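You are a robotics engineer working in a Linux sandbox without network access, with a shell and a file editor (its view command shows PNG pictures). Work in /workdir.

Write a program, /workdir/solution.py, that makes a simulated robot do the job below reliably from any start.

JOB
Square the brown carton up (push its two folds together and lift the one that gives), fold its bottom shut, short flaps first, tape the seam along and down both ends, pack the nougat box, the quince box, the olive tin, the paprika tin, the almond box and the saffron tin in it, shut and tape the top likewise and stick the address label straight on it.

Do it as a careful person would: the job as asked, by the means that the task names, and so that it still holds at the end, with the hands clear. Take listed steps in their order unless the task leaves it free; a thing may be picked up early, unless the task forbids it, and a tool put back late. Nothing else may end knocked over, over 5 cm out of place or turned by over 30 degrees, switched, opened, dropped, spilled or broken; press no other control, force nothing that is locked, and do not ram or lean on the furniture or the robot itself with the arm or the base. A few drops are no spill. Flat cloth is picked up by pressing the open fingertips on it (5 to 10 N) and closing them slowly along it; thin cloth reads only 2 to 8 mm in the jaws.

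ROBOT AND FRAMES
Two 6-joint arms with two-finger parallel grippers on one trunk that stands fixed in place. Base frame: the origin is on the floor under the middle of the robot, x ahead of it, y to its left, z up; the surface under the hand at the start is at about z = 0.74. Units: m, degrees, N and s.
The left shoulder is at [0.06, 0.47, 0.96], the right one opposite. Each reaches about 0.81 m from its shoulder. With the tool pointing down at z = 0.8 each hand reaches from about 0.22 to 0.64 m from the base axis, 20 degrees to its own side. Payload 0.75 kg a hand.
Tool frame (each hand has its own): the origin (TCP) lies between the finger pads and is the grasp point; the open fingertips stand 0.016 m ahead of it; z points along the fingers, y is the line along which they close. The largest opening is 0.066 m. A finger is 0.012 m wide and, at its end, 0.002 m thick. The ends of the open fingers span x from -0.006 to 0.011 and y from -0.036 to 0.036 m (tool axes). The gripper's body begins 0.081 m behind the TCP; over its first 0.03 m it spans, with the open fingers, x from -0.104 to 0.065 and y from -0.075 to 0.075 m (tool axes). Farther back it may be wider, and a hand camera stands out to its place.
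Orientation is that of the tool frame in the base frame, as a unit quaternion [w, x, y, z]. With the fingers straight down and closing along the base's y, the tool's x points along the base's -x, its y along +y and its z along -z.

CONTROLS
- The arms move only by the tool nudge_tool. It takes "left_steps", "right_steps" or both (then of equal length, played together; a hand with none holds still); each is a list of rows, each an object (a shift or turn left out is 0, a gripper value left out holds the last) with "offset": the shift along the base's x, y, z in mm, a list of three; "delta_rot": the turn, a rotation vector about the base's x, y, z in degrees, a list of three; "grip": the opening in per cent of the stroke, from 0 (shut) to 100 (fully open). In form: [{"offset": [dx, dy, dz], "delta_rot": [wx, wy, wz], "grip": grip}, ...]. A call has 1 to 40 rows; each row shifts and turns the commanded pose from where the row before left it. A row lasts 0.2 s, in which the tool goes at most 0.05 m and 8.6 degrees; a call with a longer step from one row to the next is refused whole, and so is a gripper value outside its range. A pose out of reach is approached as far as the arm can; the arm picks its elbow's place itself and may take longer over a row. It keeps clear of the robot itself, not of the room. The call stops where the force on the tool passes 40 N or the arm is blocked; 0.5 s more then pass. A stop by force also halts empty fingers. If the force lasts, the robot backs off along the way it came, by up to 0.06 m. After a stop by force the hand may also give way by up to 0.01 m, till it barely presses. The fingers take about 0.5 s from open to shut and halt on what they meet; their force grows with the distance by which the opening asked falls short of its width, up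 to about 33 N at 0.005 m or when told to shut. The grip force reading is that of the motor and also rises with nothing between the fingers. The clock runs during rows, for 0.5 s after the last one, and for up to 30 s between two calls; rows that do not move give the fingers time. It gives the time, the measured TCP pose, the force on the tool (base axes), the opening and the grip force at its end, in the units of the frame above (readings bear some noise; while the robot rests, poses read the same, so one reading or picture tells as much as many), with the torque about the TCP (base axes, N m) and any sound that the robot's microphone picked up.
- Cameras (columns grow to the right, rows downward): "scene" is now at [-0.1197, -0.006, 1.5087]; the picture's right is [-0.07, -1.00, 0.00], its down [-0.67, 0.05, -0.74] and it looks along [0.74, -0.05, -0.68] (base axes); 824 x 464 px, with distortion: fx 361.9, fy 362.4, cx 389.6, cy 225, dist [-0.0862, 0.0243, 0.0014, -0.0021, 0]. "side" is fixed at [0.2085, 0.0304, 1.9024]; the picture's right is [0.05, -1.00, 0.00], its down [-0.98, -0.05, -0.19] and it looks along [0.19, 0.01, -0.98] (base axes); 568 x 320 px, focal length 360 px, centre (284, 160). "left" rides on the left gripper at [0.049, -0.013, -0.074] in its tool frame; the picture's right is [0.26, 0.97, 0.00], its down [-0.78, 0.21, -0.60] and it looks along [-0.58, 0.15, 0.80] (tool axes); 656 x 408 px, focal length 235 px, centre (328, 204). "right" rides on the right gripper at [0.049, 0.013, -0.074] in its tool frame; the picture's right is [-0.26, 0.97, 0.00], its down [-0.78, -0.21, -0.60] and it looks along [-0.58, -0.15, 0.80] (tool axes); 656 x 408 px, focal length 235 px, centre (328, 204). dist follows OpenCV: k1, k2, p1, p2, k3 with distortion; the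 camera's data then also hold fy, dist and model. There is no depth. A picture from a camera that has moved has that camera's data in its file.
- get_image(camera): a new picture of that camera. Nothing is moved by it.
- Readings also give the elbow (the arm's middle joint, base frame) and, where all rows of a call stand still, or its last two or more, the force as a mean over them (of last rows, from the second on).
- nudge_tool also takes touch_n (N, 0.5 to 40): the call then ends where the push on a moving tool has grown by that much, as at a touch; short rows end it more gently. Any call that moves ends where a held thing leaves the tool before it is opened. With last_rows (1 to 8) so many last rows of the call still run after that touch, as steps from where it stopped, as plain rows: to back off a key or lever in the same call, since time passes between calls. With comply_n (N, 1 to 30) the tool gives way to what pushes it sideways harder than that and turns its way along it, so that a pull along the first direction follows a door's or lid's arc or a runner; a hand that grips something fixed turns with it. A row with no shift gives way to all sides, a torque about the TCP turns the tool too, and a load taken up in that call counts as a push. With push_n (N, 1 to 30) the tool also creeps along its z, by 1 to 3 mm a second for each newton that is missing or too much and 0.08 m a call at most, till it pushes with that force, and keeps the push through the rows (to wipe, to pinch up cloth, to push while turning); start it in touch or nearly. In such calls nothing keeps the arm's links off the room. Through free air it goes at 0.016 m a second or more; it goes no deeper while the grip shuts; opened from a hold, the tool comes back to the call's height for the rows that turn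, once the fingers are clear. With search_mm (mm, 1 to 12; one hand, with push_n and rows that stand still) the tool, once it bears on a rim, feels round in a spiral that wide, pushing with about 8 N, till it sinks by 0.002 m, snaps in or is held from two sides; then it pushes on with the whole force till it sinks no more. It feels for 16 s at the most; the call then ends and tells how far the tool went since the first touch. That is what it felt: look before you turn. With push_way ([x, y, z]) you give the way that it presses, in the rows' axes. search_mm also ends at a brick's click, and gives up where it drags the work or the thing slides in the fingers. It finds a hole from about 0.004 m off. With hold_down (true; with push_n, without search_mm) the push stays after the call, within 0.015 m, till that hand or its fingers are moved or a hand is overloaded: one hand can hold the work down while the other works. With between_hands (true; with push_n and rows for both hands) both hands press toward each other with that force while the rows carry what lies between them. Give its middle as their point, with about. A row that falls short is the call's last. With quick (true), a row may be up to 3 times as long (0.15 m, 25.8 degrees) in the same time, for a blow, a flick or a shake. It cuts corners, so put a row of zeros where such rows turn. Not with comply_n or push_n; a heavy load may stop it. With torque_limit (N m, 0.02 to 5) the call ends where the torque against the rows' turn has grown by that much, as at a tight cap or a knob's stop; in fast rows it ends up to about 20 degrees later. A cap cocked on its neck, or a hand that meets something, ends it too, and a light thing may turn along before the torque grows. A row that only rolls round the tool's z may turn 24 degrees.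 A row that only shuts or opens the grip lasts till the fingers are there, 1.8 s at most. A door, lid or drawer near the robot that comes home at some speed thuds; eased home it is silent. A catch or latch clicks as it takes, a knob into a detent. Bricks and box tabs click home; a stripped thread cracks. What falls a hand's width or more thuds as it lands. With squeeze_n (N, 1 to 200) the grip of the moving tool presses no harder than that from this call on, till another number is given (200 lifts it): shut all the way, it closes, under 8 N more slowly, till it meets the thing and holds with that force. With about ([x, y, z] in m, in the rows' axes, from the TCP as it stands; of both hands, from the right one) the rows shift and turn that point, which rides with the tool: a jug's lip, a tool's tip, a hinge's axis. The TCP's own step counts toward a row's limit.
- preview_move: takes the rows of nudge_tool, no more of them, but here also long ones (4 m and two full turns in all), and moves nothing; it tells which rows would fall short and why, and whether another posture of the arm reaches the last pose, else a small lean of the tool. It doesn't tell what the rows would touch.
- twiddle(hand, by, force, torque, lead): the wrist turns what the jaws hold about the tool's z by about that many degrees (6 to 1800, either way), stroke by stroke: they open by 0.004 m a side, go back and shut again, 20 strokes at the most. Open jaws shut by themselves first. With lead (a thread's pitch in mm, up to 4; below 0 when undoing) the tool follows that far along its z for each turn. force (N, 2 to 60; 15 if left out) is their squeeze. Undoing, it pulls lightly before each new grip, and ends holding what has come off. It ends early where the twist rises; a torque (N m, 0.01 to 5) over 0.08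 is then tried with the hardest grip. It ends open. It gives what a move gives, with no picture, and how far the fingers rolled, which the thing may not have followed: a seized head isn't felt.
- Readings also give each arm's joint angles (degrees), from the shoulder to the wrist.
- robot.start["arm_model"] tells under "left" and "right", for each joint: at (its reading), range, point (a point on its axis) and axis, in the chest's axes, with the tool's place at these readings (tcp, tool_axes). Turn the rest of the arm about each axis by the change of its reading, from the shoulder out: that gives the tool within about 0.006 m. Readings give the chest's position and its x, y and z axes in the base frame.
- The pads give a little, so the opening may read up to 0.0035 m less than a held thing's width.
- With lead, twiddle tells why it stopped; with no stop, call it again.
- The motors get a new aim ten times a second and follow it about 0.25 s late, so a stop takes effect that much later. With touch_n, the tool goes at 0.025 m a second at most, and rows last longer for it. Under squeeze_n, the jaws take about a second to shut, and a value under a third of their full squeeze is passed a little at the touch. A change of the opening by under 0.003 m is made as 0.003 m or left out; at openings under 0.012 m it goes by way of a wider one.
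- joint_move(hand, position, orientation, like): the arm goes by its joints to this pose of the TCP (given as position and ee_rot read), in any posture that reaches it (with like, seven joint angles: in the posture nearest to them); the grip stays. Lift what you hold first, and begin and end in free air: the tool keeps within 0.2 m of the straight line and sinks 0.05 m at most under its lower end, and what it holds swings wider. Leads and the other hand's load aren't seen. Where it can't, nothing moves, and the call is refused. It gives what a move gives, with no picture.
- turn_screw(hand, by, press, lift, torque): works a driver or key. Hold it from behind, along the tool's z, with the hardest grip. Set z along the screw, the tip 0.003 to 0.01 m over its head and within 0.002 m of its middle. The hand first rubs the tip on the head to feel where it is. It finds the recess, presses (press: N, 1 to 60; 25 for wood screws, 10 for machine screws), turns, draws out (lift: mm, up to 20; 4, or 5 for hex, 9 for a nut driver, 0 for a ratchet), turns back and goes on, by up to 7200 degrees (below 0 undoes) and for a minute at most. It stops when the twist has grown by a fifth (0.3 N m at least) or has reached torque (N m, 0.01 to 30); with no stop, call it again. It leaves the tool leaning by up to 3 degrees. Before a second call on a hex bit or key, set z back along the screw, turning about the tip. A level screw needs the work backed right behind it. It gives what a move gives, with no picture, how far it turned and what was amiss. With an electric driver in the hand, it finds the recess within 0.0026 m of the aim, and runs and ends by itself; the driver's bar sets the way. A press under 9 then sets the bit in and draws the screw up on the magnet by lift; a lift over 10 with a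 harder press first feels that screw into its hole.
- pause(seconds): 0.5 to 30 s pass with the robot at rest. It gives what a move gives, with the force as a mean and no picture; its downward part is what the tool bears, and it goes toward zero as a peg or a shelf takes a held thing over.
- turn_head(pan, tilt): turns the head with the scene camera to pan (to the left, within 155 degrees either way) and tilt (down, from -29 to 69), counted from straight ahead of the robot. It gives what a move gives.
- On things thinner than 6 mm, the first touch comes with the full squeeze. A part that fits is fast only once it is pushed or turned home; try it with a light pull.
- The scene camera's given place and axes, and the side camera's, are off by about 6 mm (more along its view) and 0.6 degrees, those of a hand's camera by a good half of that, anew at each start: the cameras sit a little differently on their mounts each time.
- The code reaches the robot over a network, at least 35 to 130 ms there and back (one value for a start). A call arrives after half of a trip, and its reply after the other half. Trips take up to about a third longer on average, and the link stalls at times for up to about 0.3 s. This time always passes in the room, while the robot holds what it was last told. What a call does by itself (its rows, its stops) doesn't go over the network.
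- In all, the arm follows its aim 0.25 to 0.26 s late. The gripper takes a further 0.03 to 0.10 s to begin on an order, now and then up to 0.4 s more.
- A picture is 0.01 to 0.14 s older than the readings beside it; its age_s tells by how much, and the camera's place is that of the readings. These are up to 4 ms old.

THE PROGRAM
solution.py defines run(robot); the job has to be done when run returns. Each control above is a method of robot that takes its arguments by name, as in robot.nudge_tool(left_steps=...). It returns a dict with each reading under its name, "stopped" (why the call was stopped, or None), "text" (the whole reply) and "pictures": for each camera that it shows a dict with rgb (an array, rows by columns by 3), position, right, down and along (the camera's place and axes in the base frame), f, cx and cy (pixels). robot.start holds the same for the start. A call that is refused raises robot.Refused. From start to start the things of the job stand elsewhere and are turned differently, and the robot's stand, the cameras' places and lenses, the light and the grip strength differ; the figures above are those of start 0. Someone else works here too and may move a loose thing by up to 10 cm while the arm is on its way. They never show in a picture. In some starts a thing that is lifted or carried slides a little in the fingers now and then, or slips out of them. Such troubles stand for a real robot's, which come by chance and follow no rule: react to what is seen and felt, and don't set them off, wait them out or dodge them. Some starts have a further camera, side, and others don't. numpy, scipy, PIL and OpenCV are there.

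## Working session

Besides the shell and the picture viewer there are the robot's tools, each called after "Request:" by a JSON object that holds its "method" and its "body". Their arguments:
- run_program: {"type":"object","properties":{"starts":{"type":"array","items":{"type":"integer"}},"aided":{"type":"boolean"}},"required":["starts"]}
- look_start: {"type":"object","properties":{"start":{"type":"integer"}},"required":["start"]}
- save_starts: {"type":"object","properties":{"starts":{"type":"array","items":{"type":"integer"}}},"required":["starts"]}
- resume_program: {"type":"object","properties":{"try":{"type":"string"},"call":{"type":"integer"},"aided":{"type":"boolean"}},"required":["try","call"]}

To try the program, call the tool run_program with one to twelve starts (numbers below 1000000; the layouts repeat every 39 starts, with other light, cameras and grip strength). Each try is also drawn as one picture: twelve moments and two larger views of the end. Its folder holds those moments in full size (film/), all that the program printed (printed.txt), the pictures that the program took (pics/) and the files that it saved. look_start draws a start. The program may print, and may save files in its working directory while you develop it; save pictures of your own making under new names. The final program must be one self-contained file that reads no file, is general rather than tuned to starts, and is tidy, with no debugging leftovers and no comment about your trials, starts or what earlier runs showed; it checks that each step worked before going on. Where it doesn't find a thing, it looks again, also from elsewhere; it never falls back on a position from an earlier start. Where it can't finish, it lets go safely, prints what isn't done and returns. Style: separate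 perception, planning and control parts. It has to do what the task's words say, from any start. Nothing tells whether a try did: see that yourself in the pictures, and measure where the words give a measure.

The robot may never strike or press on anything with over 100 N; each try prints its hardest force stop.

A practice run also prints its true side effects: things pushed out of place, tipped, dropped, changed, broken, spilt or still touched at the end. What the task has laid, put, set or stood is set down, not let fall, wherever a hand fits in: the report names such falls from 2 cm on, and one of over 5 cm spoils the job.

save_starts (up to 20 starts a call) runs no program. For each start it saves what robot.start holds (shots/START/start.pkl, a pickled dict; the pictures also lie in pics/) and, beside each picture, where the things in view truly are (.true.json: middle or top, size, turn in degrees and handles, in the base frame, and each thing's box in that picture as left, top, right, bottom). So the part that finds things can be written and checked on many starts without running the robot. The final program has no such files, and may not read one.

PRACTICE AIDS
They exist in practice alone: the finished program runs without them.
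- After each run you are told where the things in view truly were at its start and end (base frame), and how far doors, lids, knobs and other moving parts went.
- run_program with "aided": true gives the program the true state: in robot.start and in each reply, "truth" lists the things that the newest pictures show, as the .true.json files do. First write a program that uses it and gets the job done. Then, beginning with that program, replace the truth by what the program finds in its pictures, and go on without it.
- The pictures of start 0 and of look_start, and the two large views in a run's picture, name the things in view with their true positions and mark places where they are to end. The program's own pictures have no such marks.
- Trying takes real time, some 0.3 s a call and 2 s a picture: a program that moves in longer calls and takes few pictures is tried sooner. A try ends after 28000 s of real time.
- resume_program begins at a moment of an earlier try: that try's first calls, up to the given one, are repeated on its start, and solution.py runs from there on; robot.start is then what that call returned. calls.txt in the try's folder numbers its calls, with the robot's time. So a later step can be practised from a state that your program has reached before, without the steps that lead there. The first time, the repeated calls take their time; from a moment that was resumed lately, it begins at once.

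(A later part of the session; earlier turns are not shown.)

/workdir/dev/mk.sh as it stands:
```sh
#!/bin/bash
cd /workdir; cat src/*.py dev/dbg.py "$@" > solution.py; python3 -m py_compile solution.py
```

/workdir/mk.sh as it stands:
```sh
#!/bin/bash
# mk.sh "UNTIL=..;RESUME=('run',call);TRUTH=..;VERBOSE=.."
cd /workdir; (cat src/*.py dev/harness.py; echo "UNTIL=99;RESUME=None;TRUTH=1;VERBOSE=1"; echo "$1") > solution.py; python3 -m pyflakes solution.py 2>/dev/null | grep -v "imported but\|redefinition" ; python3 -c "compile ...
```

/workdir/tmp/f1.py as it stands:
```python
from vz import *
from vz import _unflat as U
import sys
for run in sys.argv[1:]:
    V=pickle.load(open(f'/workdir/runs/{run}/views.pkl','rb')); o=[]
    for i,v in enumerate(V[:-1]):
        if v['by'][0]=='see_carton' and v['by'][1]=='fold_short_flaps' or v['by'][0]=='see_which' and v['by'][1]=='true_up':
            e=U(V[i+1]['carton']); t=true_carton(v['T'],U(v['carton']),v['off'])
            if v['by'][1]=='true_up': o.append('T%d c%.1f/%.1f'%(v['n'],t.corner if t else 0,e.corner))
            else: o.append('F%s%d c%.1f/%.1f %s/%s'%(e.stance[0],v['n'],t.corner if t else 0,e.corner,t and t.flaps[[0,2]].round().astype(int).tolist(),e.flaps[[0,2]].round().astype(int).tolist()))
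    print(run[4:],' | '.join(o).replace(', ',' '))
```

```bash
cd /workdir && export PYTHONPATH=dev:tmp:$PYTHONPATH OMP_NUM_THREADS=1 && sed -i "s/v\['by'\]\[0\]=='see_carton' and v\['by'\]\[1\]=='fold_short_flaps' or v\['by'\]\[0\]=='see_which' and v\['by'\]\[1\]=='true_up'/v['by'][0]=='see_carton' and v['by'][2]=='fold_short_flaps' or v['by'][0]=='see_which' and v['by'][2]=='true_up'/; s/if v\['by'\]\[1\]=='true_up'/if v['by'][2]=='true_up'/" tmp/f1.py; python3 tmp/f1.py $(cd runs; ls -d 113*)
```

```text
start172 T125 c93.4/90.9 | Fo141 c91.5/91.8 [85 77]/[84 80] | T156 c87.2/88.3 | T172 c90.6/90.8 | Fo188 c90.4/90.6 [85 84]/[86 84] | Fu766 c0.0/90.9 None/[88 79] | Fu782 c0.0/91.2 None/[87 81]
start179 T99 c90.3/89.8 | Fo115 c90.0/89.7 [86 85]/[85 91] | Fu395 c0.0/90.0 None/[84 82] | Fu411 c0.0/90.0 None/[84 81]
start195 T125 c88.5/88.7 | T141 c93.9/93.7 | T157 c87.0/87.4 | T173 c89.6/89.8 | Fo199 c88.7/89.2 [85 79]/[84 80] | T215 c92.5/92.3 | T231 c87.9/88.2 | T247 c90.2/90.3 | Fo263 c89.9/90.0 [85 85]/[87 86] | Fu547 c90.3/90.4 [82 83]/[81 83] | Fu563 c90.4/90.2 [84 83]/[86 83]
start196 T104 c91.7/91.1 | Fo119 c91.2/91.6 [89 85]/[88 89] | Fu385 c88.8/90.3 [84 83]/[86 81] | Fu401 c88.8/90.5 [84 83]/[85 80]
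start197 Fo150 c89.4/88.6 [80 85]/[85 86] | T201 c88.6/88.5 | T217 c89.8/89.3 | Fu488 c90.2/90.5 [83 84]/[83 84]
start199 Fo106 c89.2/88.8 [84 83]/[88 86] | Fu380 c0.0/90.2 None/[83 81] | Fu396 c0.0/90.0 None/[83 83]
start226 T99 c90.2/90.7 | Fo115 c90.4/90.5 [78 83]/[80 87] | Fo131 c90.1/90.3 [84 83]/[88 88] | Fu413 c89.9/90.6 [83 83]/[83 84]
start227 T101 c92.3/91.8 | Fo117 c91.8/92.2 [85 84]/[88 85] | Fu372 c0.0/89.9 None/[84 83]
start228 Fo114 c88.5/89.2 [86 84]/[84 84] | T130 c89.3/89.7 | Fo145 c89.2/89.5 [86 86]/[87 85] | Fu413 c91.5/91.4 [84 83]/[85 83]
start229 T130 c92.1/91.8 | T146 c85.5/86.1 | T161 c87.8/88.1 | T177 c90.9/90.7 | Fo193 c90.7/90.5 [77 87]/[79 89] | Fo209 c90.4/90.5 [84 87]/[91 85] | Fu480 c89.5/89.5 [83 83]/[84 84]
start231 T101 c92.7/92.0 | T117 c87.7/88.1 | T133 c89.6/89.4 | Fo149 c89.0/89.1 [77 83]/[75 87] | T163 c92.2/92.1 | T189 c91.7/91.6 | Fo205 c91.3/91.7 [88 83]/[88 86] | Fu478 c91.6/91.5 [84 83]/[85 81] | Fu494 c91.8/91.8 [84 83]/[85 81]
start233 T171 c89.9/90.1 | Fo187 c89.7/89.9 [83 86]/[90 85] | Fu443 c0.0/90.1 None/[84 85]
```

```bash
cd /workdir && ./mk.sh "UNTIL=11;RESUME=None;TRUTH=0;VERBOSE=0" && cp -r src /tmp/src_ctx21
```

```text
(no output)
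```

Request:
{"method": "run_program", "body": {"starts": [312,316,321,323,327,328,335,341,344,345,347,349], "aided": true}}

```text
start 312: the program ran to its end; ended at 1202 s after 616 calls; force stops 0; side effects: none; picture: runs/118_start312/film.png
truly, at the start (base frame, m): brown carton middle [0.407, 0.092, 0.742], turned -74.0 degrees; nougat box middle [0.468, 0.385, 0.762], turned 109.0 degrees; brown carton inside top [0.366, 0.081, 0.813], turned -74.0 degrees; quince box middle [0.56, 0.361, 0.767], turned 109.0 degrees; olive tin middle [0.527, 0.46, 0.765], turned 109.0 degrees; paprika tin middle [0.639, 0.378, 0.77], turned 109.0 degrees; almond box middle [0.602, 0.486, 0.768], turned 109.0 degrees; saffron tin middle [0.681, 0.452, 0.762], turned 109.0 degrees; address label middle [0.487, -0.44, 0.815], turned -65.0 degrees; brown carton back bottom flap middle [0.365, -0.065, 0.751], turned to 0.0 degrees (shut 90.0, open 0.0); brown carton back wall middle [0.446, -0.042, 0.751], turned to 178.0 degrees (shut 90.0, open 0.0); brown carton front bottom flap middle [0.326, 0.069, 0.742], turned to 0.0 degrees (shut 90.0, open 0.0); brown carton left bottom flap middle [0.32, 0.104, 0.748], turned to 0.0 degrees (shut 90.0, open 0.0); brown carton left wall middle [0.397, 0.126, 0.748], turned to 2.0 degrees (shut 90.0, open 0.0); brown carton back top flap middle [0.526, -0.018, 0.751], turned to 0.0 degrees (shut 90.0, open 0.0); brown carton front top flap middle [0.487, 0.116, 0.742], turned to 0.0 degrees (shut 90.0, open 0.0)
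truly, at the end (base frame, m): brown carton middle [0.34, 0.005, 0.79], turned 28.0 degrees; nougat box middle [0.429, -0.037, 0.759], turned 117.0 degrees; brown carton inside top [0.374, -0.059, 0.748], turned 28.0 degrees; quince box middle [0.388, -0.081, 0.76], turned -63.0 degrees; olive tin middle [0.311, -0.071, 0.762], turned -62.0 degrees; paprika tin middle [0.358, -0.027, 0.763], turned 119.0 degrees; almond box middle [0.388, -0.083, 0.795], turned 118.0 degrees; saffron tin middle [0.36, -0.032, 0.795], turned 113.0 degrees; address label middle [0.386, -0.088, 0.84], turned -64.0 degrees; label feeder middle [0.521, -0.424, 0.777], turned -65.0 degrees; goods board middle [0.562, 0.417, 0.745], turned 109.0 degrees; green tape gun middle [0.448, -0.24, 0.769], turned 9.0 degrees; brown carton left top flap middle [0.312, -0.092, 0.832], turned to 92.8 degrees (shut 90.0, open 0.0); brown carton back top flap middle [0.392, -0.09, 0.838], turned to 90.5 degrees (shut 90.0, open 0.0); brown carton back wall middle [0.409, -0.122, 0.79], turned to 90.5 degrees (shut 90.0, open 0.0)
truly, parts that move: brown carton back bottom flap turns from 90 (shut) to 0 (open) degrees: 0 at the start, -9.4 to 90.5 on the way, 90 at the end; brown carton back wall turns from 90 (shut) to 0 (open) degrees: 178 at the start, 45 to 178 on the way, 90.5 at the end; brown carton front bottom flap turns from 90 (shut) to 0 (open) degrees: 0 at the start, -1.6 to 90.5 on the way, 90 at the end; brown carton left bottom flap turns from 90 (shut) to 0 (open) degrees: 0 at the start, 0 to 138.2 on the way, 89.7 at the end; brown carton left wall turns from 90 (shut) to 0 (open) degrees: 2 at the start, 2 to 135 on the way, 89.5 at the end; brown carton back top flap turns from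 90 (shut) to 0 (open) degrees: 0 at the start, -126.8 to 90.7 on the way, 90.5 at the end; brown carton front top flap turns from 90 (shut) to 0 (open) degrees: 0 at the start, -124.2 to 90.7 on the way, 90.5 at the end; brown carton left top flap turns from 90 (shut) to 0 (open) degrees: 0 at the start, 0 to 138.9 on the way, 92.8 at the end

start 316: the program ran to its end; ended at 1342 s after 665 calls; force stops 0; side effects: none; picture: runs/118_start316/film.png
truly, at the start (base frame, m): brown carton middle [0.457, -0.043, 0.742], turned -86.0 degrees; nougat box middle [0.488, 0.174, 0.762], turned -157.0 degrees; brown carton inside top [0.415, -0.046, 0.813], turned -86.0 degrees; quince box middle [0.505, 0.267, 0.767], turned -157.0 degrees; olive tin middle [0.41, 0.227, 0.765], turned -157.0 degrees; paprika tin middle [0.484, 0.345, 0.77], turned -157.0 degrees; almond box middle [0.379, 0.301, 0.768], turned -157.0 degrees; saffron tin middle [0.407, 0.382, 0.762], turned -157.0 degrees; address label middle [0.416, -0.535, 0.815], turned -108.0 degrees; goods board middle [0.45, 0.266, 0.745], turned -157.0 degrees; brown carton left bottom flap middle [0.374, -0.013, 0.748], turned to 0.0 degrees (shut 90.0, open 0.0); brown carton left wall middle [0.454, -0.008, 0.748], turned to 2.0 degrees (shut 90.0, open 0.0); brown carton front bottom flap middle [0.373, -0.049, 0.742], turned to 0.0 degrees (shut 90.0, open 0.0); brown carton back bottom flap middle [0.382, -0.188, 0.751], turned to 0.0 degrees (shut 90.0, open 0.0); brown carton left top flap middle [0.534, -0.003, 0.748], turned to 0.0 degrees (shut 90.0, open 0.0); brown carton front top flap middle [0.54, -0.038, 0.742], turned to 0.0 degrees (shut 90.0, open 0.0)
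truly, at the end (base frame, m): brown carton middle [0.33, 0.005, 0.79], turned 29.0 degrees; nougat box middle [0.418, -0.037, 0.759], turned 118.0 degrees; brown carton inside top [0.365, -0.058, 0.748], turned 29.0 degrees; quince box middle [0.385, -0.089, 0.76], turned -61.0 degrees; olive tin middle [0.304, -0.071, 0.762], turned 119.0 degrees; paprika tin middle [0.347, -0.03, 0.763], turned 119.0 degrees; almond box middle [0.379, -0.08, 0.795], turned -61.0 degrees; saffron tin middle [0.348, -0.032, 0.795], turned 118.0 degrees; address label middle [0.383, -0.087, 0.84], turned -58.0 degrees; label feeder middle [0.452, -0.547, 0.777], turned -108.0 degrees; green tape gun middle [0.458, -0.353, 0.769], turned -6.0 degrees; goods board middle [0.45, 0.266, 0.745], turned -157.0 degrees; brown carton left top flap middle [0.303, -0.092, 0.832], turned to 93.7 degrees (shut 90.0, open 0.0); brown carton back top flap middle [0.383, -0.089, 0.838], turned to 90.6 degrees (shut 90.0, open 0.0); brown carton back wall middle [0.4, -0.12, 0.79], turned to 90.5 degrees (shut 90.0, open 0.0)
truly, parts that move: brown carton left bottom flap turns from 90 (shut) to 0 (open) degrees: 0 at the start, 0 to 141.4 on the way, 89.7 at the end; brown carton left wall turns from 90 (shut) to 0 (open) degrees: 2 at the start, 2 to 135 on the way, 89.5 at the end; brown carton front bottom flap turns from 90 (shut) to 0 (open) degrees: 0 at the start, -2 to 90.6 on the way, 90 at the end; brown carton back bottom flap turns from 90 (shut) to 0 (open) degrees: 0 at the start, -9.8 to 90.7 on the way, 90 at the end; brown carton left top flap turns from 90 (shut) to 0 (open) degrees: 0 at the start, 0 to 139.2 on the way, 93.7 at the end; brown carton front top flap turns from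 90 (shut) to 0 (open) degrees: 0 at the start, -123.8 to 90.7 on the way, 90.6 at the end; brown carton back wall turns from 90 (shut) to 0 (open) degrees: 178 at the start, 45 to 178 on the way, 90.5 at the end; brown carton back top flap turns from 90 (shut) to 0 (open) degrees: 0 at the start, -122.7 to 90.8 on the way, 90.6 at the end

start 321: the program ran to its end; ended at 1070 s after 539 calls; force stops 0; side effects: none; picture: runs/118_start321/film.png
truly, at the start (base frame, m): brown carton middle [0.437, 0.085, 0.742], turned -92.0 degrees; nougat box middle [0.601, 0.29, 0.762], turned -180.0 degrees; brown carton inside top [0.395, 0.087, 0.813], turned -92.0 degrees; quince box middle [0.652, 0.37, 0.767], turned -180.0 degrees; olive tin middle [0.548, 0.369, 0.765], turned -180.0 degrees; paprika tin middle [0.662, 0.45, 0.77], turned -180.0 degrees; almond box middle [0.548, 0.449, 0.768], turned -180.0 degrees; saffron tin middle [0.604, 0.514, 0.762], turned -180.0 degrees; address label middle [0.417, -0.437, 0.815], turned -74.0 degrees; brown carton back bottom flap middle [0.348, -0.052, 0.751], turned to 0.0 degrees (shut 90.0, open 0.0); brown carton back wall middle [0.432, -0.055, 0.751], turned to 178.0 degrees (shut 90.0, open 0.0); brown carton front bottom flap middle [0.353, 0.088, 0.742], turned to 0.0 degrees (shut 90.0, open 0.0); brown carton back top flap middle [0.515, -0.058, 0.751], turned to 0.0 degrees (shut 90.0, open 0.0); brown carton left bottom flap middle [0.358, 0.123, 0.748], turned to 0.0 degrees (shut 90.0, open 0.0); brown carton left wall middle [0.438, 0.12, 0.748], turned to 2.0 degrees (shut 90.0, open 0.0); brown carton front top flap middle [0.521, 0.082, 0.742], turned to 0.0 degrees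 (shut 90.0, open 0.0)
truly, at the end (base frame, m): brown carton middle [0.337, 0.006, 0.79], turned 30.0 degrees; nougat box middle [0.431, -0.032, 0.759], turned 116.0 degrees; brown carton inside top [0.373, -0.056, 0.748], turned 30.0 degrees; quince box middle [0.387, -0.081, 0.76], turned 120.0 degrees; olive tin middle [0.311, -0.06, 0.762], turned -59.0 degrees; paprika tin middle [0.354, -0.023, 0.763], turned 121.0 degrees; almond box middle [0.384, -0.074, 0.795], turned -63.0 degrees; saffron tin middle [0.355, -0.029, 0.795], turned 122.0 degrees; address label middle [0.389, -0.089, 0.84], turned -65.0 degrees; label feeder middle [0.454, -0.426, 0.777], turned -74.0 degrees; green tape gun middle [0.513, -0.258, 0.769], turned -4.0 degrees; goods board middle [0.6, 0.39, 0.745], turned -180.0 degrees; brown carton left top flap middle [0.311, -0.091, 0.831], turned to 94.9 degrees (shut 90.0, open 0.0); brown carton back top flap middle [0.391, -0.087, 0.838], turned to 90.7 degrees (shut 90.0, open 0.0); brown carton back wall middle [0.409, -0.118, 0.79], turned to 90.2 degrees (shut 90.0, open 0.0)
truly, parts that move: brown carton back bottom flap turns from 90 (shut) to 0 (open) degrees: 0 at the start, -9.8 to 90.9 on the way, 90 at the end; brown carton back wall turns from 90 (shut) to 0 (open) degrees: 178 at the start, 45 to 178 on the way, 90.2 at the end; brown carton front bottom flap turns from 90 (shut) to 0 (open) degrees: 0 at the start, -1.4 to 90.9 on the way, 90 at the end; brown carton back top flap turns from 90 (shut) to 0 (open) degrees: 0 at the start, -123.1 to 90.8 on the way, 90.7 at the end; brown carton left bottom flap turns from 90 (shut) to 0 (open) degrees: 0 at the start, 0 to 140.8 on the way, 89.7 at the end; brown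 carton left wall turns from 90 (shut) to 0 (open) degrees: 2 at the start, 2 to 135 on the way, 89.8 at the end; brown carton front top flap turns from 90 (shut) to 0 (open) degrees: 0 at the start, -124.6 to 90.8 on the way, 90.7 at the end; brown carton left top flap turns from 90 (shut) to 0 (open) degrees: 0 at the start, 0 to 139.3 on the way, 94.9 at the end

start 323: the program ran to its end; ended at 1185 s after 605 calls; force stops 0; side effects: none; picture: runs/118_start323/film.png
truly, at the start (base frame, m): brown carton middle [0.439, 0.079, 0.742], turned -80.0 degrees; nougat box middle [0.552, 0.312, 0.762], turned -96.0 degrees; brown carton inside top [0.398, 0.071, 0.813], turned -80.0 degrees; quince box middle [0.479, 0.373, 0.767], turned -96.0 degrees; olive tin middle [0.467, 0.269, 0.765], turned -96.0 degrees; paprika tin middle [0.4, 0.392, 0.77], turned -96.0 degrees; almond box middle [0.388, 0.278, 0.768], turned -96.0 degrees; saffron tin middle [0.33, 0.342, 0.762], turned -96.0 degrees; address label middle [0.473, -0.434, 0.815], turned -95.0 degrees; goods board middle [0.453, 0.323, 0.745], turned -96.0 degrees; brown carton front bottom flap middle [0.357, 0.064, 0.742], turned to 0.0 degrees (shut 90.0, open 0.0); brown carton back bottom flap middle [0.382, -0.074, 0.751], turned to 0.0 degrees (shut 90.0, open 0.0); brown carton left bottom flap middle [0.354, 0.099, 0.748], turned to 0.0 degrees (shut 90.0, open 0.0); brown carton back wall middle [0.464, -0.059, 0.751], turned to 178.0 degrees (shut 90.0, open 0.0); brown carton left wall middle [0.433, 0.113, 0.748], turned to 2.0 degrees (shut 90.0, open 0.0); brown carton left top flap middle [0.512, 0.128, 0.748], turned to 0.0 degrees (shut 90.0, open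 0.0)
truly, at the end (base frame, m): brown carton middle [0.335, 0.004, 0.79], turned 29.0 degrees; nougat box middle [0.424, -0.038, 0.759], turned -62.0 degrees; quince box middle [0.383, -0.08, 0.76], turned 117.0 degrees; olive tin middle [0.308, -0.071, 0.762], turned 119.0 degrees; paprika tin middle [0.357, -0.026, 0.763], turned -62.0 degrees; almond box middle [0.38, -0.082, 0.795], turned -61.0 degrees; saffron tin middle [0.357, -0.026, 0.795], turned -59.0 degrees; address label middle [0.385, -0.088, 0.84], turned -63.0 degrees; label feeder middle [0.511, -0.438, 0.777], turned -95.0 degrees; goods board middle [0.453, 0.323, 0.745], turned -96.0 degrees; green tape gun middle [0.462, -0.25, 0.769], turned 1.0 degrees; brown carton left top flap middle [0.309, -0.093, 0.833], turned to 91.2 degrees (shut 90.0, open 0.0); brown carton back top flap middle [0.389, -0.09, 0.838], turned to 90.4 degrees (shut 90.0, open 0.0); brown carton back wall middle [0.407, -0.121, 0.79], turned to 90.6 degrees (shut 90.0, open 0.0)
truly, parts that move: brown carton front bottom flap turns from 90 (shut) to 0 (open) degrees: 0 at the start, -2.5 to 90.5 on the way, 90 at the end; brown carton back bottom flap turns from 90 (shut) to 0 (open) degrees: 0 at the start, -9 to 90.6 on the way, 90 at the end; brown carton left bottom flap turns from 90 (shut) to 0 (open) degrees: 0 at the start, 0 to 140.3 on the way, 89.7 at the end; brown carton back wall turns from 90 (shut) to 0 (open) degrees: 178 at the start, 45 to 178 on the way, 90.6 at the end; brown carton left wall turns from 90 (shut) to 0 (open) degrees: 2 at the start, 2 to 135 on the way, 89.4 at the end; brown carton left top flap turns from 90 (shut) to 0 (open) degrees: 0 at the start, -1.1 to 138.8 on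 the way, 91.2 at the end; brown carton front top flap turns from 90 (shut) to 0 (open) degrees: 0 at the start, -121.8 to 90.5 on the way, 90.4 at the end; brown carton back top flap turns from 90 (shut) to 0 (open) degrees: 0 at the start, -128.9 to 90.5 on the way, 90.4 at the end

start 327: the program ran to its end; ended at 704 s after 338 calls; force stops 0; side effects: none; picture: runs/118_start327/film.png
truly, at the start (base frame, m): brown carton middle [0.382, 0.17, 0.742], turned -70.0 degrees; nougat box middle [0.626, 0.5, 0.762], turned -95.0 degrees; brown carton inside top [0.343, 0.156, 0.813], turned -70.0 degrees; quince box middle [0.552, 0.559, 0.767], turned -95.0 degrees; olive tin middle [0.542, 0.455, 0.765], turned -95.0 degrees; paprika tin middle [0.473, 0.576, 0.77], turned -95.0 degrees; almond box middle [0.462, 0.463, 0.768], turned -95.0 degrees; saffron tin middle [0.404, 0.526, 0.762], turned -95.0 degrees; address label middle [0.452, -0.326, 0.815], turned -112.0 degrees; brown carton back bottom flap middle [0.351, 0.01, 0.751], turned to 0.0 degrees (shut 90.0, open 0.0); brown carton back wall middle [0.43, 0.038, 0.751], turned to 178.0 degrees (shut 90.0, open 0.0); brown carton front bottom flap middle [0.304, 0.142, 0.742], turned to 0.0 degrees (shut 90.0, open 0.0); brown carton left bottom flap middle [0.295, 0.176, 0.748], turned to 0.0 degrees (shut 90.0, open 0.0); green tape gun middle [0.423, -0.158, 0.769], turned 2.0 degrees; brown carton left wall middle [0.371, 0.203, 0.748], turned to 2.0 degrees (shut 90.0, open 0.0); brown carton back top flap middle [0.509, 0.067, 0.751], turned to 0.0 degrees (shut 90.0, open 0.0)
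truly, at the end (base frame, m): brown carton middle [0.351, 0.085, 0.79], turned 32.0 degrees; nougat box middle [0.626, 0.5, 0.762], turned -95.0 degrees; brown carton inside top [0.389, 0.025, 0.748], turned 32.0 degrees; quince box middle [0.552, 0.559, 0.767], turned -95.0 degrees; olive tin middle [0.542, 0.455, 0.765], turned -95.0 degrees; paprika tin middle [0.473, 0.576, 0.77], turned -95.0 degrees; almond box middle [0.462, 0.463, 0.768], turned -95.0 degrees; saffron tin middle [0.404, 0.526, 0.762], turned -95.0 degrees; address label middle [0.452, -0.326, 0.815], turned -112.0 degrees; label feeder middle [0.487, -0.34, 0.777], turned -112.0 degrees; goods board middle [0.527, 0.509, 0.745], turned -95.0 degrees; brown carton front top flap middle [0.333, 0.114, 0.849], turned to -71.5 degrees (shut 90.0, open 0.0)
truly, parts that move: brown carton back bottom flap turns from 90 (shut) to 0 (open) degrees: 0 at the start, -8.7 to 90.5 on the way, 90.3 at the end; brown carton back wall turns from 90 (shut) to 0 (open) degrees: 178 at the start, 45 to 178 on the way, 90.8 at the end; brown carton front bottom flap turns from 90 (shut) to 0 (open) degrees: 0 at the start, -1.7 to 90.5 on the way, 90.3 at the end; brown carton left bottom flap turns from 90 (shut) to 0 (open) degrees: 0 at the start, 0 to 139.1 on the way, 90 at the end; brown carton left wall turns from 90 (shut) to 0 (open) degrees: 2 at the start, 2 to 135 on the way, 89.2 at the end; brown carton back top flap turns from 90 (shut) to 0 (open) degrees: 0 at the start, -127.2 to 1.6 on the way, -74.5 at the end; brown carton left top flap turns from 90 (shut) to 0 (open) degrees: 0 at the start, 0 to 0 on the way, 0 at the end; brown carton front top flap turns from 90 (shut) to 0 (open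) degrees: 0 at the start, -122.3 to 1.9 on the way, -71.5 at the end

start 328: the program ran to its end; ended at 1076 s after 545 calls; force stops 0; side effects: none; picture: runs/118_start328/film.png
truly, at the start (base frame, m): brown carton middle [0.449, 0.137, 0.742], turned -103.0 degrees; nougat box middle [0.313, 0.413, 0.762], turned 88.0 degrees; brown carton inside top [0.408, 0.147, 0.813], turned -103.0 degrees; quince box middle [0.391, 0.359, 0.767], turned 88.0 degrees; olive tin middle [0.395, 0.463, 0.765], turned 88.0 degrees; paprika tin middle [0.471, 0.346, 0.77], turned 88.0 degrees; almond box middle [0.474, 0.46, 0.768], turned 88.0 degrees; saffron tin middle [0.537, 0.401, 0.762], turned 88.0 degrees; address label middle [0.395, -0.37, 0.815], turned -122.0 degrees; brown carton back bottom flap middle [0.335, 0.021, 0.751], turned to 0.0 degrees (shut 90.0, open 0.0); brown carton back wall middle [0.417, 0.001, 0.751], turned to 178.0 degrees (shut 90.0, open 0.0); goods board middle [0.413, 0.41, 0.745], turned 88.0 degrees; brown carton front bottom flap middle [0.368, 0.157, 0.742], turned to 0.0 degrees (shut 90.0, open 0.0); brown carton left bottom flap middle [0.38, 0.19, 0.748], turned to 0.0 degrees (shut 90.0, open 0.0); brown carton back top flap middle [0.498, -0.018, 0.751], turned to 0.0 degrees (shut 90.0, open 0.0); brown carton left wall middle [0.457, 0.171, 0.748], turned to 2.0 degrees (shut 90.0, open 0.0)
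truly, at the end (base frame, m): brown carton middle [0.337, 0.006, 0.79], turned 28.0 degrees; nougat box middle [0.424, -0.035, 0.759], turned 116.0 degrees; quince box middle [0.387, -0.081, 0.76], turned 113.0 degrees; olive tin middle [0.31, -0.067, 0.762], turned 116.0 degrees; paprika tin middle [0.352, -0.027, 0.763], turned 118.0 degrees; almond box middle [0.385, -0.082, 0.795], turned -62.0 degrees; saffron tin middle [0.356, -0.028, 0.795], turned 118.0 degrees; address label middle [0.391, -0.086, 0.84], turned -62.0 degrees; label feeder middle [0.427, -0.39, 0.777], turned -122.0 degrees; goods board middle [0.413, 0.41, 0.745], turned 88.0 degrees; green tape gun middle [0.417, -0.225, 0.769], turned 14.0 degrees; brown carton left top flap middle [0.309, -0.091, 0.832], turned to 93.9 degrees (shut 90.0, open 0.0); brown carton back top flap middle [0.389, -0.088, 0.838], turned to 90.6 degrees (shut 90.0, open 0.0); brown carton back wall middle [0.406, -0.12, 0.79], turned to 90.4 degrees (shut 90.0, open 0.0)
truly, parts that move: brown carton back bottom flap turns from 90 (shut) to 0 (open) degrees: 0 at the start, -10 to 90.5 on the way, 90 at the end; brown carton back wall turns from 90 (shut) to 0 (open) degrees: 178 at the start, 45 to 178 on the way, 90.4 at the end; brown carton front bottom flap turns from 90 (shut) to 0 (open) degrees: 0 at the start, -1.6 to 90.5 on the way, 90 at the end; brown carton left bottom flap turns from 90 (shut) to 0 (open) degrees: 0 at the start, 0 to 136.1 on the way, 89.7 at the end; brown carton back top flap turns from 90 (shut) to 0 (open) degrees: 0 at the start, -126.3 to 90.7 on the way, 90.6 at the end; brown carton left wall turns from 90 (shut) to 0 (open) degrees: 2 at the start, 2 to 135 on the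 way, 89.6 at the end; brown carton left top flap turns from 90 (shut) to 0 (open) degrees: 0 at the start, 0 to 139.3 on the way, 93.9 at the end; brown carton front top flap turns from 90 (shut) to 0 (open) degrees: 0 at the start, -123.4 to 90.8 on the way, 90.6 at the end

start 335: the program ran to its end; ended at 459 s after 224 calls; force stops 0; side effects: none; picture: runs/118_start335/film.png
truly, at the start (base frame, m): brown carton middle [0.396, 0.054, 0.742], turned -116.0 degrees; nougat box middle [0.409, 0.339, 0.762], turned 89.0 degrees; brown carton inside top [0.358, 0.073, 0.813], turned -116.0 degrees; quince box middle [0.487, 0.286, 0.767], turned 89.0 degrees; olive tin middle [0.49, 0.39, 0.765], turned 89.0 degrees; paprika tin middle [0.567, 0.274, 0.77], turned 89.0 degrees; almond box middle [0.57, 0.388, 0.768], turned 89.0 degrees; saffron tin middle [0.632, 0.329, 0.762], turned 89.0 degrees; address label middle [0.487, -0.42, 0.815], turned -86.0 degrees; brown carton back bottom flap middle [0.259, -0.034, 0.751], turned to 0.0 degrees (shut 90.0, open 0.0); brown carton back wall middle [0.334, -0.071, 0.751], turned to 178.0 degrees (shut 90.0, open 0.0); brown carton front bottom flap middle [0.321, 0.091, 0.742], turned to 0.0 degrees (shut 90.0, open 0.0); brown carton back top flap middle [0.41, -0.108, 0.751], turned to 0.0 degrees (shut 90.0, open 0.0); brown carton left bottom flap middle [0.34, 0.121, 0.748], turned to 0.0 degrees (shut 90.0, open 0.0); brown carton left wall middle [0.411, 0.086, 0.748], turned to 2.0 degrees (shut 90.0, open 0.0); brown carton front top flap middle [0.471, 0.017, 0.742], turned to 0.0 degrees (shut 90.0, open 0.0)
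truly, at the end (base frame, m): brown carton middle [0.383, -0.002, 0.859], turned -171.0 degrees; nougat box middle [0.409, 0.339, 0.762], turned 89.0 degrees; brown carton inside top [0.394, -0.073, 0.901], turned -171.0 degrees; quince box middle [0.487, 0.286, 0.767], turned 89.0 degrees; olive tin middle [0.49, 0.39, 0.765], turned 89.0 degrees; paprika tin middle [0.567, 0.274, 0.77], turned 89.0 degrees; almond box middle [0.57, 0.388, 0.768], turned 89.0 degrees; saffron tin middle [0.632, 0.329, 0.762], turned 89.0 degrees; address label middle [0.487, -0.42, 0.815], turned -86.0 degrees; label feeder middle [0.525, -0.417, 0.777], turned -86.0 degrees; green tape gun middle [0.433, -0.254, 0.769], turned -2.0 degrees; goods board middle [0.509, 0.337, 0.745], turned 89.0 degrees; brown carton back wall middle [0.405, -0.144, 0.859], turned to 90.4 degrees (shut 90.0, open 0.0); brown carton back bottom flap middle [0.399, -0.109, 0.907], turned to 90.7 degrees (shut 90.0, open 0.0); brown carton right bottom flap middle [0.323, -0.084, 0.9], turned to 95.0 degrees (shut 90.0, open 0.0); brown carton right wall middle [0.288, -0.09, 0.859], turned to 89.6 degrees (shut 90.0, open 0.0)
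truly, parts that move: brown carton back bottom flap turns from 90 (shut) to 0 (open) degrees: 0 at the start, -10.1 to 90.9 on the way, 90.7 at the end; brown carton back wall turns from 90 (shut) to 0 (open) degrees: 178 at the start, 45 to 178 on the way, 90.4 at the end; brown carton front bottom flap turns from 90 (shut) to 0 (open) degrees: 0 at the start, -1.4 to 90.8 on the way, 90.7 at the end; brown carton back top flap turns from 90 (shut) to 0 (open) degrees: 0 at the start, 0 to 0.8 on the way, 0.8 at the end; brown carton left bottom flap turns from 90 (shut) to 0 (open) degrees: 0 at the start, 0 to 140.8 on the way, 95.4 at the end; brown carton left wall turns from 90 (shut) to 0 (open) degrees: 2 at the start, 2 to 135 on the way, 89.7 at the end; brown carton front top flap turns from 90 (shut) to 0 (open) degrees: 0 at the start, 0 to 1.5 on the way, 0.8 at the end; brown carton left top flap turns from 90 (shut) to 0 (open) degrees: 0 at the start, 0 to 0 on the way, 0 at the end

start 341: the program ran to its end; ended at 1336 s after 716 calls; force stops 0; side effects: none; picture: runs/118_start341/film.png
truly, at the start (base frame, m): brown carton middle [0.427, 0.145, 0.742], turned -120.0 degrees; nougat box middle [0.623, 0.414, 0.762], turned -105.0 degrees; brown carton inside top [0.391, 0.166, 0.813], turned -120.0 degrees; quince box middle [0.559, 0.485, 0.767], turned -105.0 degrees; olive tin middle [0.532, 0.385, 0.765], turned -105.0 degrees; paprika tin middle [0.484, 0.515, 0.77], turned -105.0 degrees; almond box middle [0.455, 0.405, 0.768], turned -105.0 degrees; saffron tin middle [0.407, 0.477, 0.762], turned -105.0 degrees; address label middle [0.448, -0.465, 0.815], turned -58.0 degrees; brown carton back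 bottom flap middle [0.285, 0.065, 0.751], turned to 0.0 degrees (shut 90.0, open 0.0); brown carton back wall middle [0.358, 0.023, 0.751], turned to 178.0 degrees (shut 90.0, open 0.0); brown carton back top flap middle [0.431, -0.018, 0.751], turned to 0.0 degrees (shut 90.0, open 0.0); brown carton front bottom flap middle [0.354, 0.186, 0.742], turned to 0.0 degrees (shut 90.0, open 0.0); brown carton left bottom flap middle [0.375, 0.215, 0.748], turned to 0.0 degrees (shut 90.0, open 0.0); brown carton left wall middle [0.445, 0.175, 0.748], turned to 2.0 degrees (shut 90.0, open 0.0); brown carton front top flap middle [0.5, 0.103, 0.742], turned to 0.0 degrees (shut 90.0, open 0.0)
truly, at the end (base frame, m): brown carton middle [0.345, 0.001, 0.79], turned 28.0 degrees; nougat box middle [0.432, -0.038, 0.759], turned -61.0 degrees; quince box middle [0.393, -0.085, 0.76], turned 118.0 degrees; olive tin middle [0.324, -0.068, 0.762], turned -65.0 degrees; paprika tin middle [0.365, -0.03, 0.763], turned 119.0 degrees; almond box middle [0.395, -0.084, 0.795], turned -62.0 degrees; saffron tin middle [0.366, -0.03, 0.795], turned 118.0 degrees; address label middle [0.402, -0.093, 0.84], turned -62.0 degrees; label feeder middle [0.48, -0.445, 0.777], turned -58.0 degrees; goods board middle [0.526, 0.44, 0.745], turned -105.0 degrees; green tape gun middle [0.436, -0.268, 0.769], turned 0.0 degrees; brown carton left top flap middle [0.316, -0.096, 0.832], turned to 94.2 degrees (shut 90.0, open 0.0); brown carton back top flap middle [0.396, -0.094, 0.838], turned to 90.6 degrees (shut 90.0, open 0.0); brown carton back wall middle [0.413, -0.126, 0.79], turned to 90.2 degrees (shut 90.0, open 0.0)
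truly, parts that move: brown carton back bottom flap turns from 90 (shut) to 0 (open) degrees: 0 at the start, -10.2 to 90.6 on the way, 90 at the end; brown carton back wall turns from 90 (shut) to 0 (open) degrees: 178 at the start, 45 to 178 on the way, 90.2 at the end; brown carton back top flap turns from 90 (shut) to 0 (open) degrees: 0 at the start, -126 to 90.8 on the way, 90.6 at the end; brown carton front bottom flap turns from 90 (shut) to 0 (open) degrees: 0 at the start, -0.9 to 90.6 on the way, 90 at the end; brown carton left bottom flap turns from 90 (shut) to 0 (open) degrees: 0 at the start, 0 to 141.4 on the way, 89.7 at the end; brown carton left wall turns from 90 (shut) to 0 (open) degrees: 2 at the start, 2 to 135 on the way, 89.8 at the end; brown carton front top flap turns from 90 (shut) to 0 (open) degrees: 0 at the start, -124.2 to 90.8 on the way, 90.6 at the end; brown carton left top flap turns from 90 (shut) to 0 (open) degrees: 0 at the start, 0 to 137.2 on the way, 94.2 at the end

start 344: the program ran to its end; ended at 1047 s after 528 calls; force stops 0; side effects: none; picture: runs/118_start344/film.png
truly, at the start (base frame, m): brown carton middle [0.479, 0.063, 0.742], turned -112.0 degrees; nougat box middle [0.426, 0.433, 0.762], turned 61.0 degrees; brown carton inside top [0.44, 0.078, 0.813], turned -112.0 degrees; quince box middle [0.471, 0.349, 0.767], turned 61.0 degrees; olive tin middle [0.521, 0.44, 0.765], turned 61.0 degrees; paprika tin middle [0.537, 0.302, 0.77], turned 61.0 degrees; almond box middle [0.591, 0.402, 0.768], turned 61.0 degrees; saffron tin middle [0.62, 0.321, 0.762], turned 61.0 degrees; address label middle [0.469, -0.522, 0.815], turned -60.0 degrees; brown carton back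 bottom flap middle [0.349, -0.036, 0.751], turned to 0.0 degrees (shut 90.0, open 0.0); brown carton back wall middle [0.427, -0.067, 0.751], turned to 178.0 degrees (shut 90.0, open 0.0); brown carton front bottom flap middle [0.401, 0.094, 0.742], turned to 0.0 degrees (shut 90.0, open 0.0); brown carton back top flap middle [0.505, -0.098, 0.751], turned to 0.0 degrees (shut 90.0, open 0.0); brown carton left bottom flap middle [0.418, 0.125, 0.748], turned to 0.0 degrees (shut 90.0, open 0.0); brown carton left wall middle [0.492, 0.095, 0.748], turned to 2.0 degrees (shut 90.0, open 0.0); goods board middle [0.514, 0.385, 0.745], turned 61.0 degrees
truly, at the end (base frame, m): brown carton middle [0.338, 0.002, 0.79], turned 29.0 degrees; nougat box middle [0.426, -0.037, 0.759], turned 118.0 degrees; brown carton inside top [0.372, -0.061, 0.748], turned 29.0 degrees; quince box middle [0.385, -0.085, 0.76], turned 118.0 degrees; olive tin middle [0.31, -0.078, 0.762], turned -60.0 degrees; paprika tin middle [0.356, -0.03, 0.763], turned 116.0 degrees; almond box middle [0.39, -0.086, 0.795], turned 120.0 degrees; saffron tin middle [0.355, -0.029, 0.795], turned -62.0 degrees; address label middle [0.385, -0.088, 0.84], turned -60.0 degrees; label feeder middle [0.502, -0.503, 0.777], turned -60.0 degrees; green tape gun middle [0.454, -0.328, 0.769], turned -3.0 degrees; goods board middle [0.514, 0.385, 0.745], turned 61.0 degrees; brown carton left top flap middle [0.31, -0.096, 0.832], turned to 93.6 degrees (shut 90.0, open 0.0); brown carton back top flap middle [0.39, -0.093, 0.838], turned to 90.6 degrees (shut 90.0, open 0.0); brown carton back wall middle [0.407, -0.124, 0.79], turned to 90.0 degrees (shut 90.0, open 0.0)
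truly, parts that move: brown carton back bottom flap turns from 90 (shut) to 0 (open) degrees: 0 at the start, -9.5 to 90.5 on the way, 90 at the end; brown carton back wall turns from 90 (shut) to 0 (open) degrees: 178 at the start, 45 to 178 on the way, 90 at the end; brown carton front bottom flap turns from 90 (shut) to 0 (open) degrees: 0 at the start, -2 to 90.5 on the way, 90 at the end; brown carton back top flap turns from 90 (shut) to 0 (open) degrees: 0 at the start, -127 to 90.7 on the way, 90.6 at the end; brown carton left bottom flap turns from 90 (shut) to 0 (open) degrees: 0 at the start, 0 to 141.2 on the way, 89.7 at the end; brown carton left wall turns from 90 (shut) to 0 (open) degrees: 2 at the start, 2 to 135 on the way, 90 at the end; brown carton front top flap turns from 90 (shut) to 0 (open) degrees: 0 at the start, -122.9 to 90.7 on the way, 90.6 at the end; brown carton left top flap turns from 90 (shut) to 0 (open) degrees: 0 at the start, -1.1 to 139.4 on the way, 93.6 at the end

start 345: the program ran to its end; ended at 1043 s after 541 calls; force stops 0; side effects: none; picture: runs/118_start345/film.png
truly, at the start (base frame, m): brown carton middle [0.389, 0.029, 0.742], turned -66.0 degrees; nougat box middle [0.495, 0.336, 0.762], turned -74.0 degrees; brown carton inside top [0.351, 0.012, 0.813], turned -66.0 degrees; quince box middle [0.404, 0.365, 0.767], turned -74.0 degrees; olive tin middle [0.432, 0.264, 0.765], turned -74.0 degrees; paprika tin middle [0.324, 0.353, 0.77], turned -74.0 degrees; almond box middle [0.355, 0.243, 0.768], turned -74.0 degrees; saffron tin middle [0.278, 0.281, 0.762], turned -74.0 degrees; address label middle [0.429, -0.508, 0.815], turned -92.0 degrees; brown carton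 front bottom flap middle [0.313, -0.005, 0.742], turned to 0.0 degrees (shut 90.0, open 0.0); brown carton left bottom flap middle [0.302, 0.029, 0.748], turned to 0.0 degrees (shut 90.0, open 0.0); brown carton left wall middle [0.375, 0.061, 0.748], turned to 2.0 degrees (shut 90.0, open 0.0); brown carton back bottom flap middle [0.369, -0.133, 0.751], turned to 0.0 degrees (shut 90.0, open 0.0); goods board middle [0.399, 0.309, 0.745], turned -74.0 degrees; brown carton back wall middle [0.446, -0.098, 0.751], turned to 178.0 degrees (shut 90.0, open 0.0); brown carton left top flap middle [0.448, 0.094, 0.748], turned to 0.0 degrees (shut 90.0, open 0.0)
truly, at the end (base frame, m): brown carton middle [0.33, 0.004, 0.79], turned 27.0 degrees; nougat box middle [0.42, -0.036, 0.759], turned -62.0 degrees; brown carton inside top [0.363, -0.06, 0.748], turned 27.0 degrees; quince box middle [0.378, -0.085, 0.76], turned -61.0 degrees; olive tin middle [0.302, -0.066, 0.762], turned -63.0 degrees; paprika tin middle [0.35, -0.032, 0.763], turned -64.0 degrees; almond box middle [0.379, -0.085, 0.795], turned -63.0 degrees; saffron tin middle [0.344, -0.025, 0.795], turned 117.0 degrees; address label middle [0.381, -0.095, 0.84], turned -67.0 degrees; label feeder middle [0.467, -0.509, 0.777], turned -92.0 degrees; green tape gun middle [0.415, -0.323, 0.769], turned 7.0 degrees; goods board middle [0.399, 0.309, 0.745], turned -74.0 degrees; brown carton left top flap middle [0.3, -0.093, 0.833], turned to 91.6 degrees (shut 90.0, open 0.0); brown carton back top flap middle [0.38, -0.092, 0.838], turned to 90.5 degrees (shut 90.0, open 0.0); brown carton back wall middle [0.396, -0.124, 0.79], turned to 90.2 degrees (shut 90.0, open 0.0)
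truly, parts that move: brown carton front bottom flap turns from 90 (shut) to 0 (open) degrees: 0 at the start, -2.2 to 90.7 on the way, 90 at the end; brown carton left bottom flap turns from 90 (shut) to 0 (open) degrees: 0 at the start, 0 to 137.6 on the way, 89.7 at the end; brown carton left wall turns from 90 (shut) to 0 (open) degrees: 2 at the start, 2 to 135 on the way, 89.8 at the end; brown carton back bottom flap turns from 90 (shut) to 0 (open) degrees: 0 at the start, -9.8 to 90.6 on the way, 90 at the end; brown carton back wall turns from 90 (shut) to 0 (open) degrees: 178 at the start, 45 to 178 on the way, 90.2 at the end; brown carton left top flap turns from 90 (shut) to 0 (open) degrees: 0 at the start, 0 to 139.4 on the way, 91.6 at the end; brown carton front top flap turns from 90 (shut) to 0 (open) degrees: 0 at the start, -122.7 to 90.5 on the way, 90.4 at the end; brown carton back top flap turns from 90 (shut) to 0 (open) degrees: 0 at the start, -123.7 to 90.5 on the way, 90.5 at the end

start 347: the program ran to its end; ended at 1312 s after 653 calls; force stops 0; side effects: none; picture: runs/118_start347/film.png
truly, at the start (base frame, m): brown carton middle [0.365, 0.212, 0.742], turned -77.0 degrees; nougat box middle [0.397, 0.609, 0.762], turned 4.0 degrees; brown carton inside top [0.324, 0.202, 0.813], turned -77.0 degrees; quince box middle [0.351, 0.526, 0.767], turned 4.0 degrees; olive tin middle [0.455, 0.533, 0.765], turned 4.0 degrees; paprika tin middle [0.346, 0.446, 0.77], turned 4.0 degrees; almond box middle [0.46, 0.453, 0.768], turned 4.0 degrees; saffron tin middle [0.407, 0.385, 0.762], turned 4.0 degrees; address label middle [0.431, -0.337, 0.815], turned -123.0 degrees; brown carton back bottom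 flap middle [0.316, 0.056, 0.751], turned to 0.0 degrees (shut 90.0, open 0.0); brown carton back wall middle [0.397, 0.076, 0.751], turned to 178.0 degrees (shut 90.0, open 0.0); brown carton front bottom flap middle [0.283, 0.192, 0.742], turned to 0.0 degrees (shut 90.0, open 0.0); brown carton left bottom flap middle [0.279, 0.227, 0.748], turned to 0.0 degrees (shut 90.0, open 0.0); brown carton back top flap middle [0.479, 0.095, 0.751], turned to 0.0 degrees (shut 90.0, open 0.0); goods board middle [0.404, 0.51, 0.745], turned 4.0 degrees; brown carton left top flap middle [0.434, 0.265, 0.748], turned to 0.0 degrees (shut 90.0, open 0.0)
truly, at the end (base frame, m): brown carton middle [0.328, 0.141, 0.79], turned 31.0 degrees; nougat box middle [0.414, 0.106, 0.759], turned 121.0 degrees; brown carton inside top [0.365, 0.079, 0.748], turned 31.0 degrees; quince box middle [0.381, 0.057, 0.76], turned 123.0 degrees; olive tin middle [0.305, 0.059, 0.762], turned -59.0 degrees; paprika tin middle [0.343, 0.111, 0.764], turned 120.0 degrees; almond box middle [0.378, 0.058, 0.795], turned 122.0 degrees; address label middle [0.389, 0.05, 0.84], turned -59.0 degrees; goods board middle [0.404, 0.51, 0.745], turned 4.0 degrees; label feeder middle [0.463, -0.358, 0.777], turned -123.0 degrees; brown carton front top flap middle [0.346, 0.11, 0.838], turned to 90.5 degrees (shut 90.0, open 0.0); brown carton right top flap middle [0.426, 0.116, 0.832], turned to 92.9 degrees (shut 90.0, open 0.0); brown carton right wall middle [0.456, 0.134, 0.79], turned to 89.8 degrees (shut 90.0, open 0.0)
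truly, parts that move: brown carton back bottom flap turns from 90 (shut) to 0 (open) degrees: 0 at the start, -10.5 to 90.9 on the way, 90 at the end; brown carton back wall turns from 90 (shut) to 0 (open) degrees: 178 at the start, 45 to 178 on the way, 90.2 at the end; brown carton front bottom flap turns from 90 (shut) to 0 (open) degrees: 0 at the start, -2.2 to 90.9 on the way, 90 at the end; brown carton left bottom flap turns from 90 (shut) to 0 (open) degrees: 0 at the start, 0 to 140.6 on the way, 89.7 at the end; brown carton back top flap turns from 90 (shut) to 0 (open) degrees: 0 at the start, -126.9 to 90.7 on the way, 90.5 at the end; brown carton left top flap turns from 90 (shut) to 0 (open) degrees: 0 at the start, -1.8 to 139 on the way, 92.7 at the end; brown carton left wall turns from 90 (shut) to 0 (open) degrees: 2 at the start, 2 to 135 on the way, 89.8 at the end; brown carton front top flap turns from 90 (shut) to 0 (open) degrees: 0 at the start, -126.4 to 90.7 on the way, 90.5 at the end

start 349: the program ran to its end; ended at 1234 s after 626 calls; force stops 0; side effects: none; picture: runs/118_start349/film.png
truly, at the start (base frame, m): brown carton middle [0.403, 0.084, 0.742], turned -102.0 degrees; nougat box middle [0.535, 0.52, 0.762], turned 10.0 degrees; brown carton inside top [0.362, 0.093, 0.813], turned -102.0 degrees; quince box middle [0.498, 0.432, 0.767], turned 10.0 degrees; olive tin middle [0.601, 0.45, 0.765], turned 10.0 degrees; paprika tin middle [0.503, 0.351, 0.77], turned 10.0 degrees; almond box middle [0.615, 0.372, 0.768], turned 10.0 degrees; saffron tin middle [0.57, 0.298, 0.762], turned 10.0 degrees; address label middle [0.474, -0.426, 0.815], turned -101.0 degrees; brown carton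 back bottom flap middle [0.292, -0.035, 0.751], turned to 0.0 degrees (shut 90.0, open 0.0); brown carton back wall middle [0.374, -0.053, 0.751], turned to 178.0 degrees (shut 90.0, open 0.0); goods board middle [0.553, 0.421, 0.745], turned 10.0 degrees; brown carton front bottom flap middle [0.321, 0.102, 0.742], turned to 0.0 degrees (shut 90.0, open 0.0); brown carton left bottom flap middle [0.332, 0.135, 0.748], turned to 0.0 degrees (shut 90.0, open 0.0); brown carton back top flap middle [0.456, -0.07, 0.751], turned to 0.0 degrees (shut 90.0, open 0.0); brown carton left wall middle [0.41, 0.119, 0.748], turned to 2.0 degrees (shut 90.0, open 0.0)
truly, at the end (base frame, m): brown carton middle [0.334, 0.001, 0.79], turned 29.0 degrees; quince box middle [0.383, -0.084, 0.76], turned -62.0 degrees; olive tin middle [0.303, -0.065, 0.762], turned 112.0 degrees; paprika tin middle [0.35, -0.028, 0.763], turned 117.0 degrees; almond box middle [0.38, -0.085, 0.795], turned -62.0 degrees; saffron tin middle [0.352, -0.025, 0.795], turned 119.0 degrees; address label middle [0.392, -0.094, 0.84], turned -61.0 degrees; label feeder middle [0.511, -0.434, 0.777], turned -101.0 degrees; goods board middle [0.553, 0.421, 0.745], turned 10.0 degrees; green tape gun middle [0.467, -0.253, 0.769], turned 3.0 degrees; brown carton left top flap middle [0.306, -0.095, 0.834], turned to 90.2 degrees (shut 90.0, open 0.0); brown carton back top flap middle [0.387, -0.093, 0.838], turned to 90.4 degrees (shut 90.0, open 0.0); brown carton back wall middle [0.404, -0.124, 0.79], turned to 90.9 degrees (shut 90.0, open 0.0)
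truly, parts that move: brown carton back bottom flap turns from 90 (shut) to 0 (open) degrees: 0 at the start, -10.4 to 90.4 on the way, 90 at the end; brown carton back wall turns from 90 (shut) to 0 (open) degrees: 178 at the start, 45 to 178 on the way, 90.9 at the end; brown carton front bottom flap turns from 90 (shut) to 0 (open) degrees: 0 at the start, -1.5 to 90.4 on the way, 90 at the end; brown carton left bottom flap turns from 90 (shut) to 0 (open) degrees: 0 at the start, 0 to 141.2 on the way, 89.7 at the end; brown carton back top flap turns from 90 (shut) to 0 (open) degrees: 0 at the start, -127.6 to 90.6 on the way, 90.4 at the end; brown carton left wall turns from 90 (shut) to 0 (open) degrees: 2 at the start, 2 to 135 on the way, 89.1 at the end; brown carton front top flap turns from 90 (shut) to 0 (open) degrees: 0 at the start, -122.9 to 90.5 on the way, 90.3 at the end; brown carton left top flap turns from 90 (shut) to 0 (open) degrees: 0 at the start, 0 to 139.2 on the way, 90.2 at the end
```

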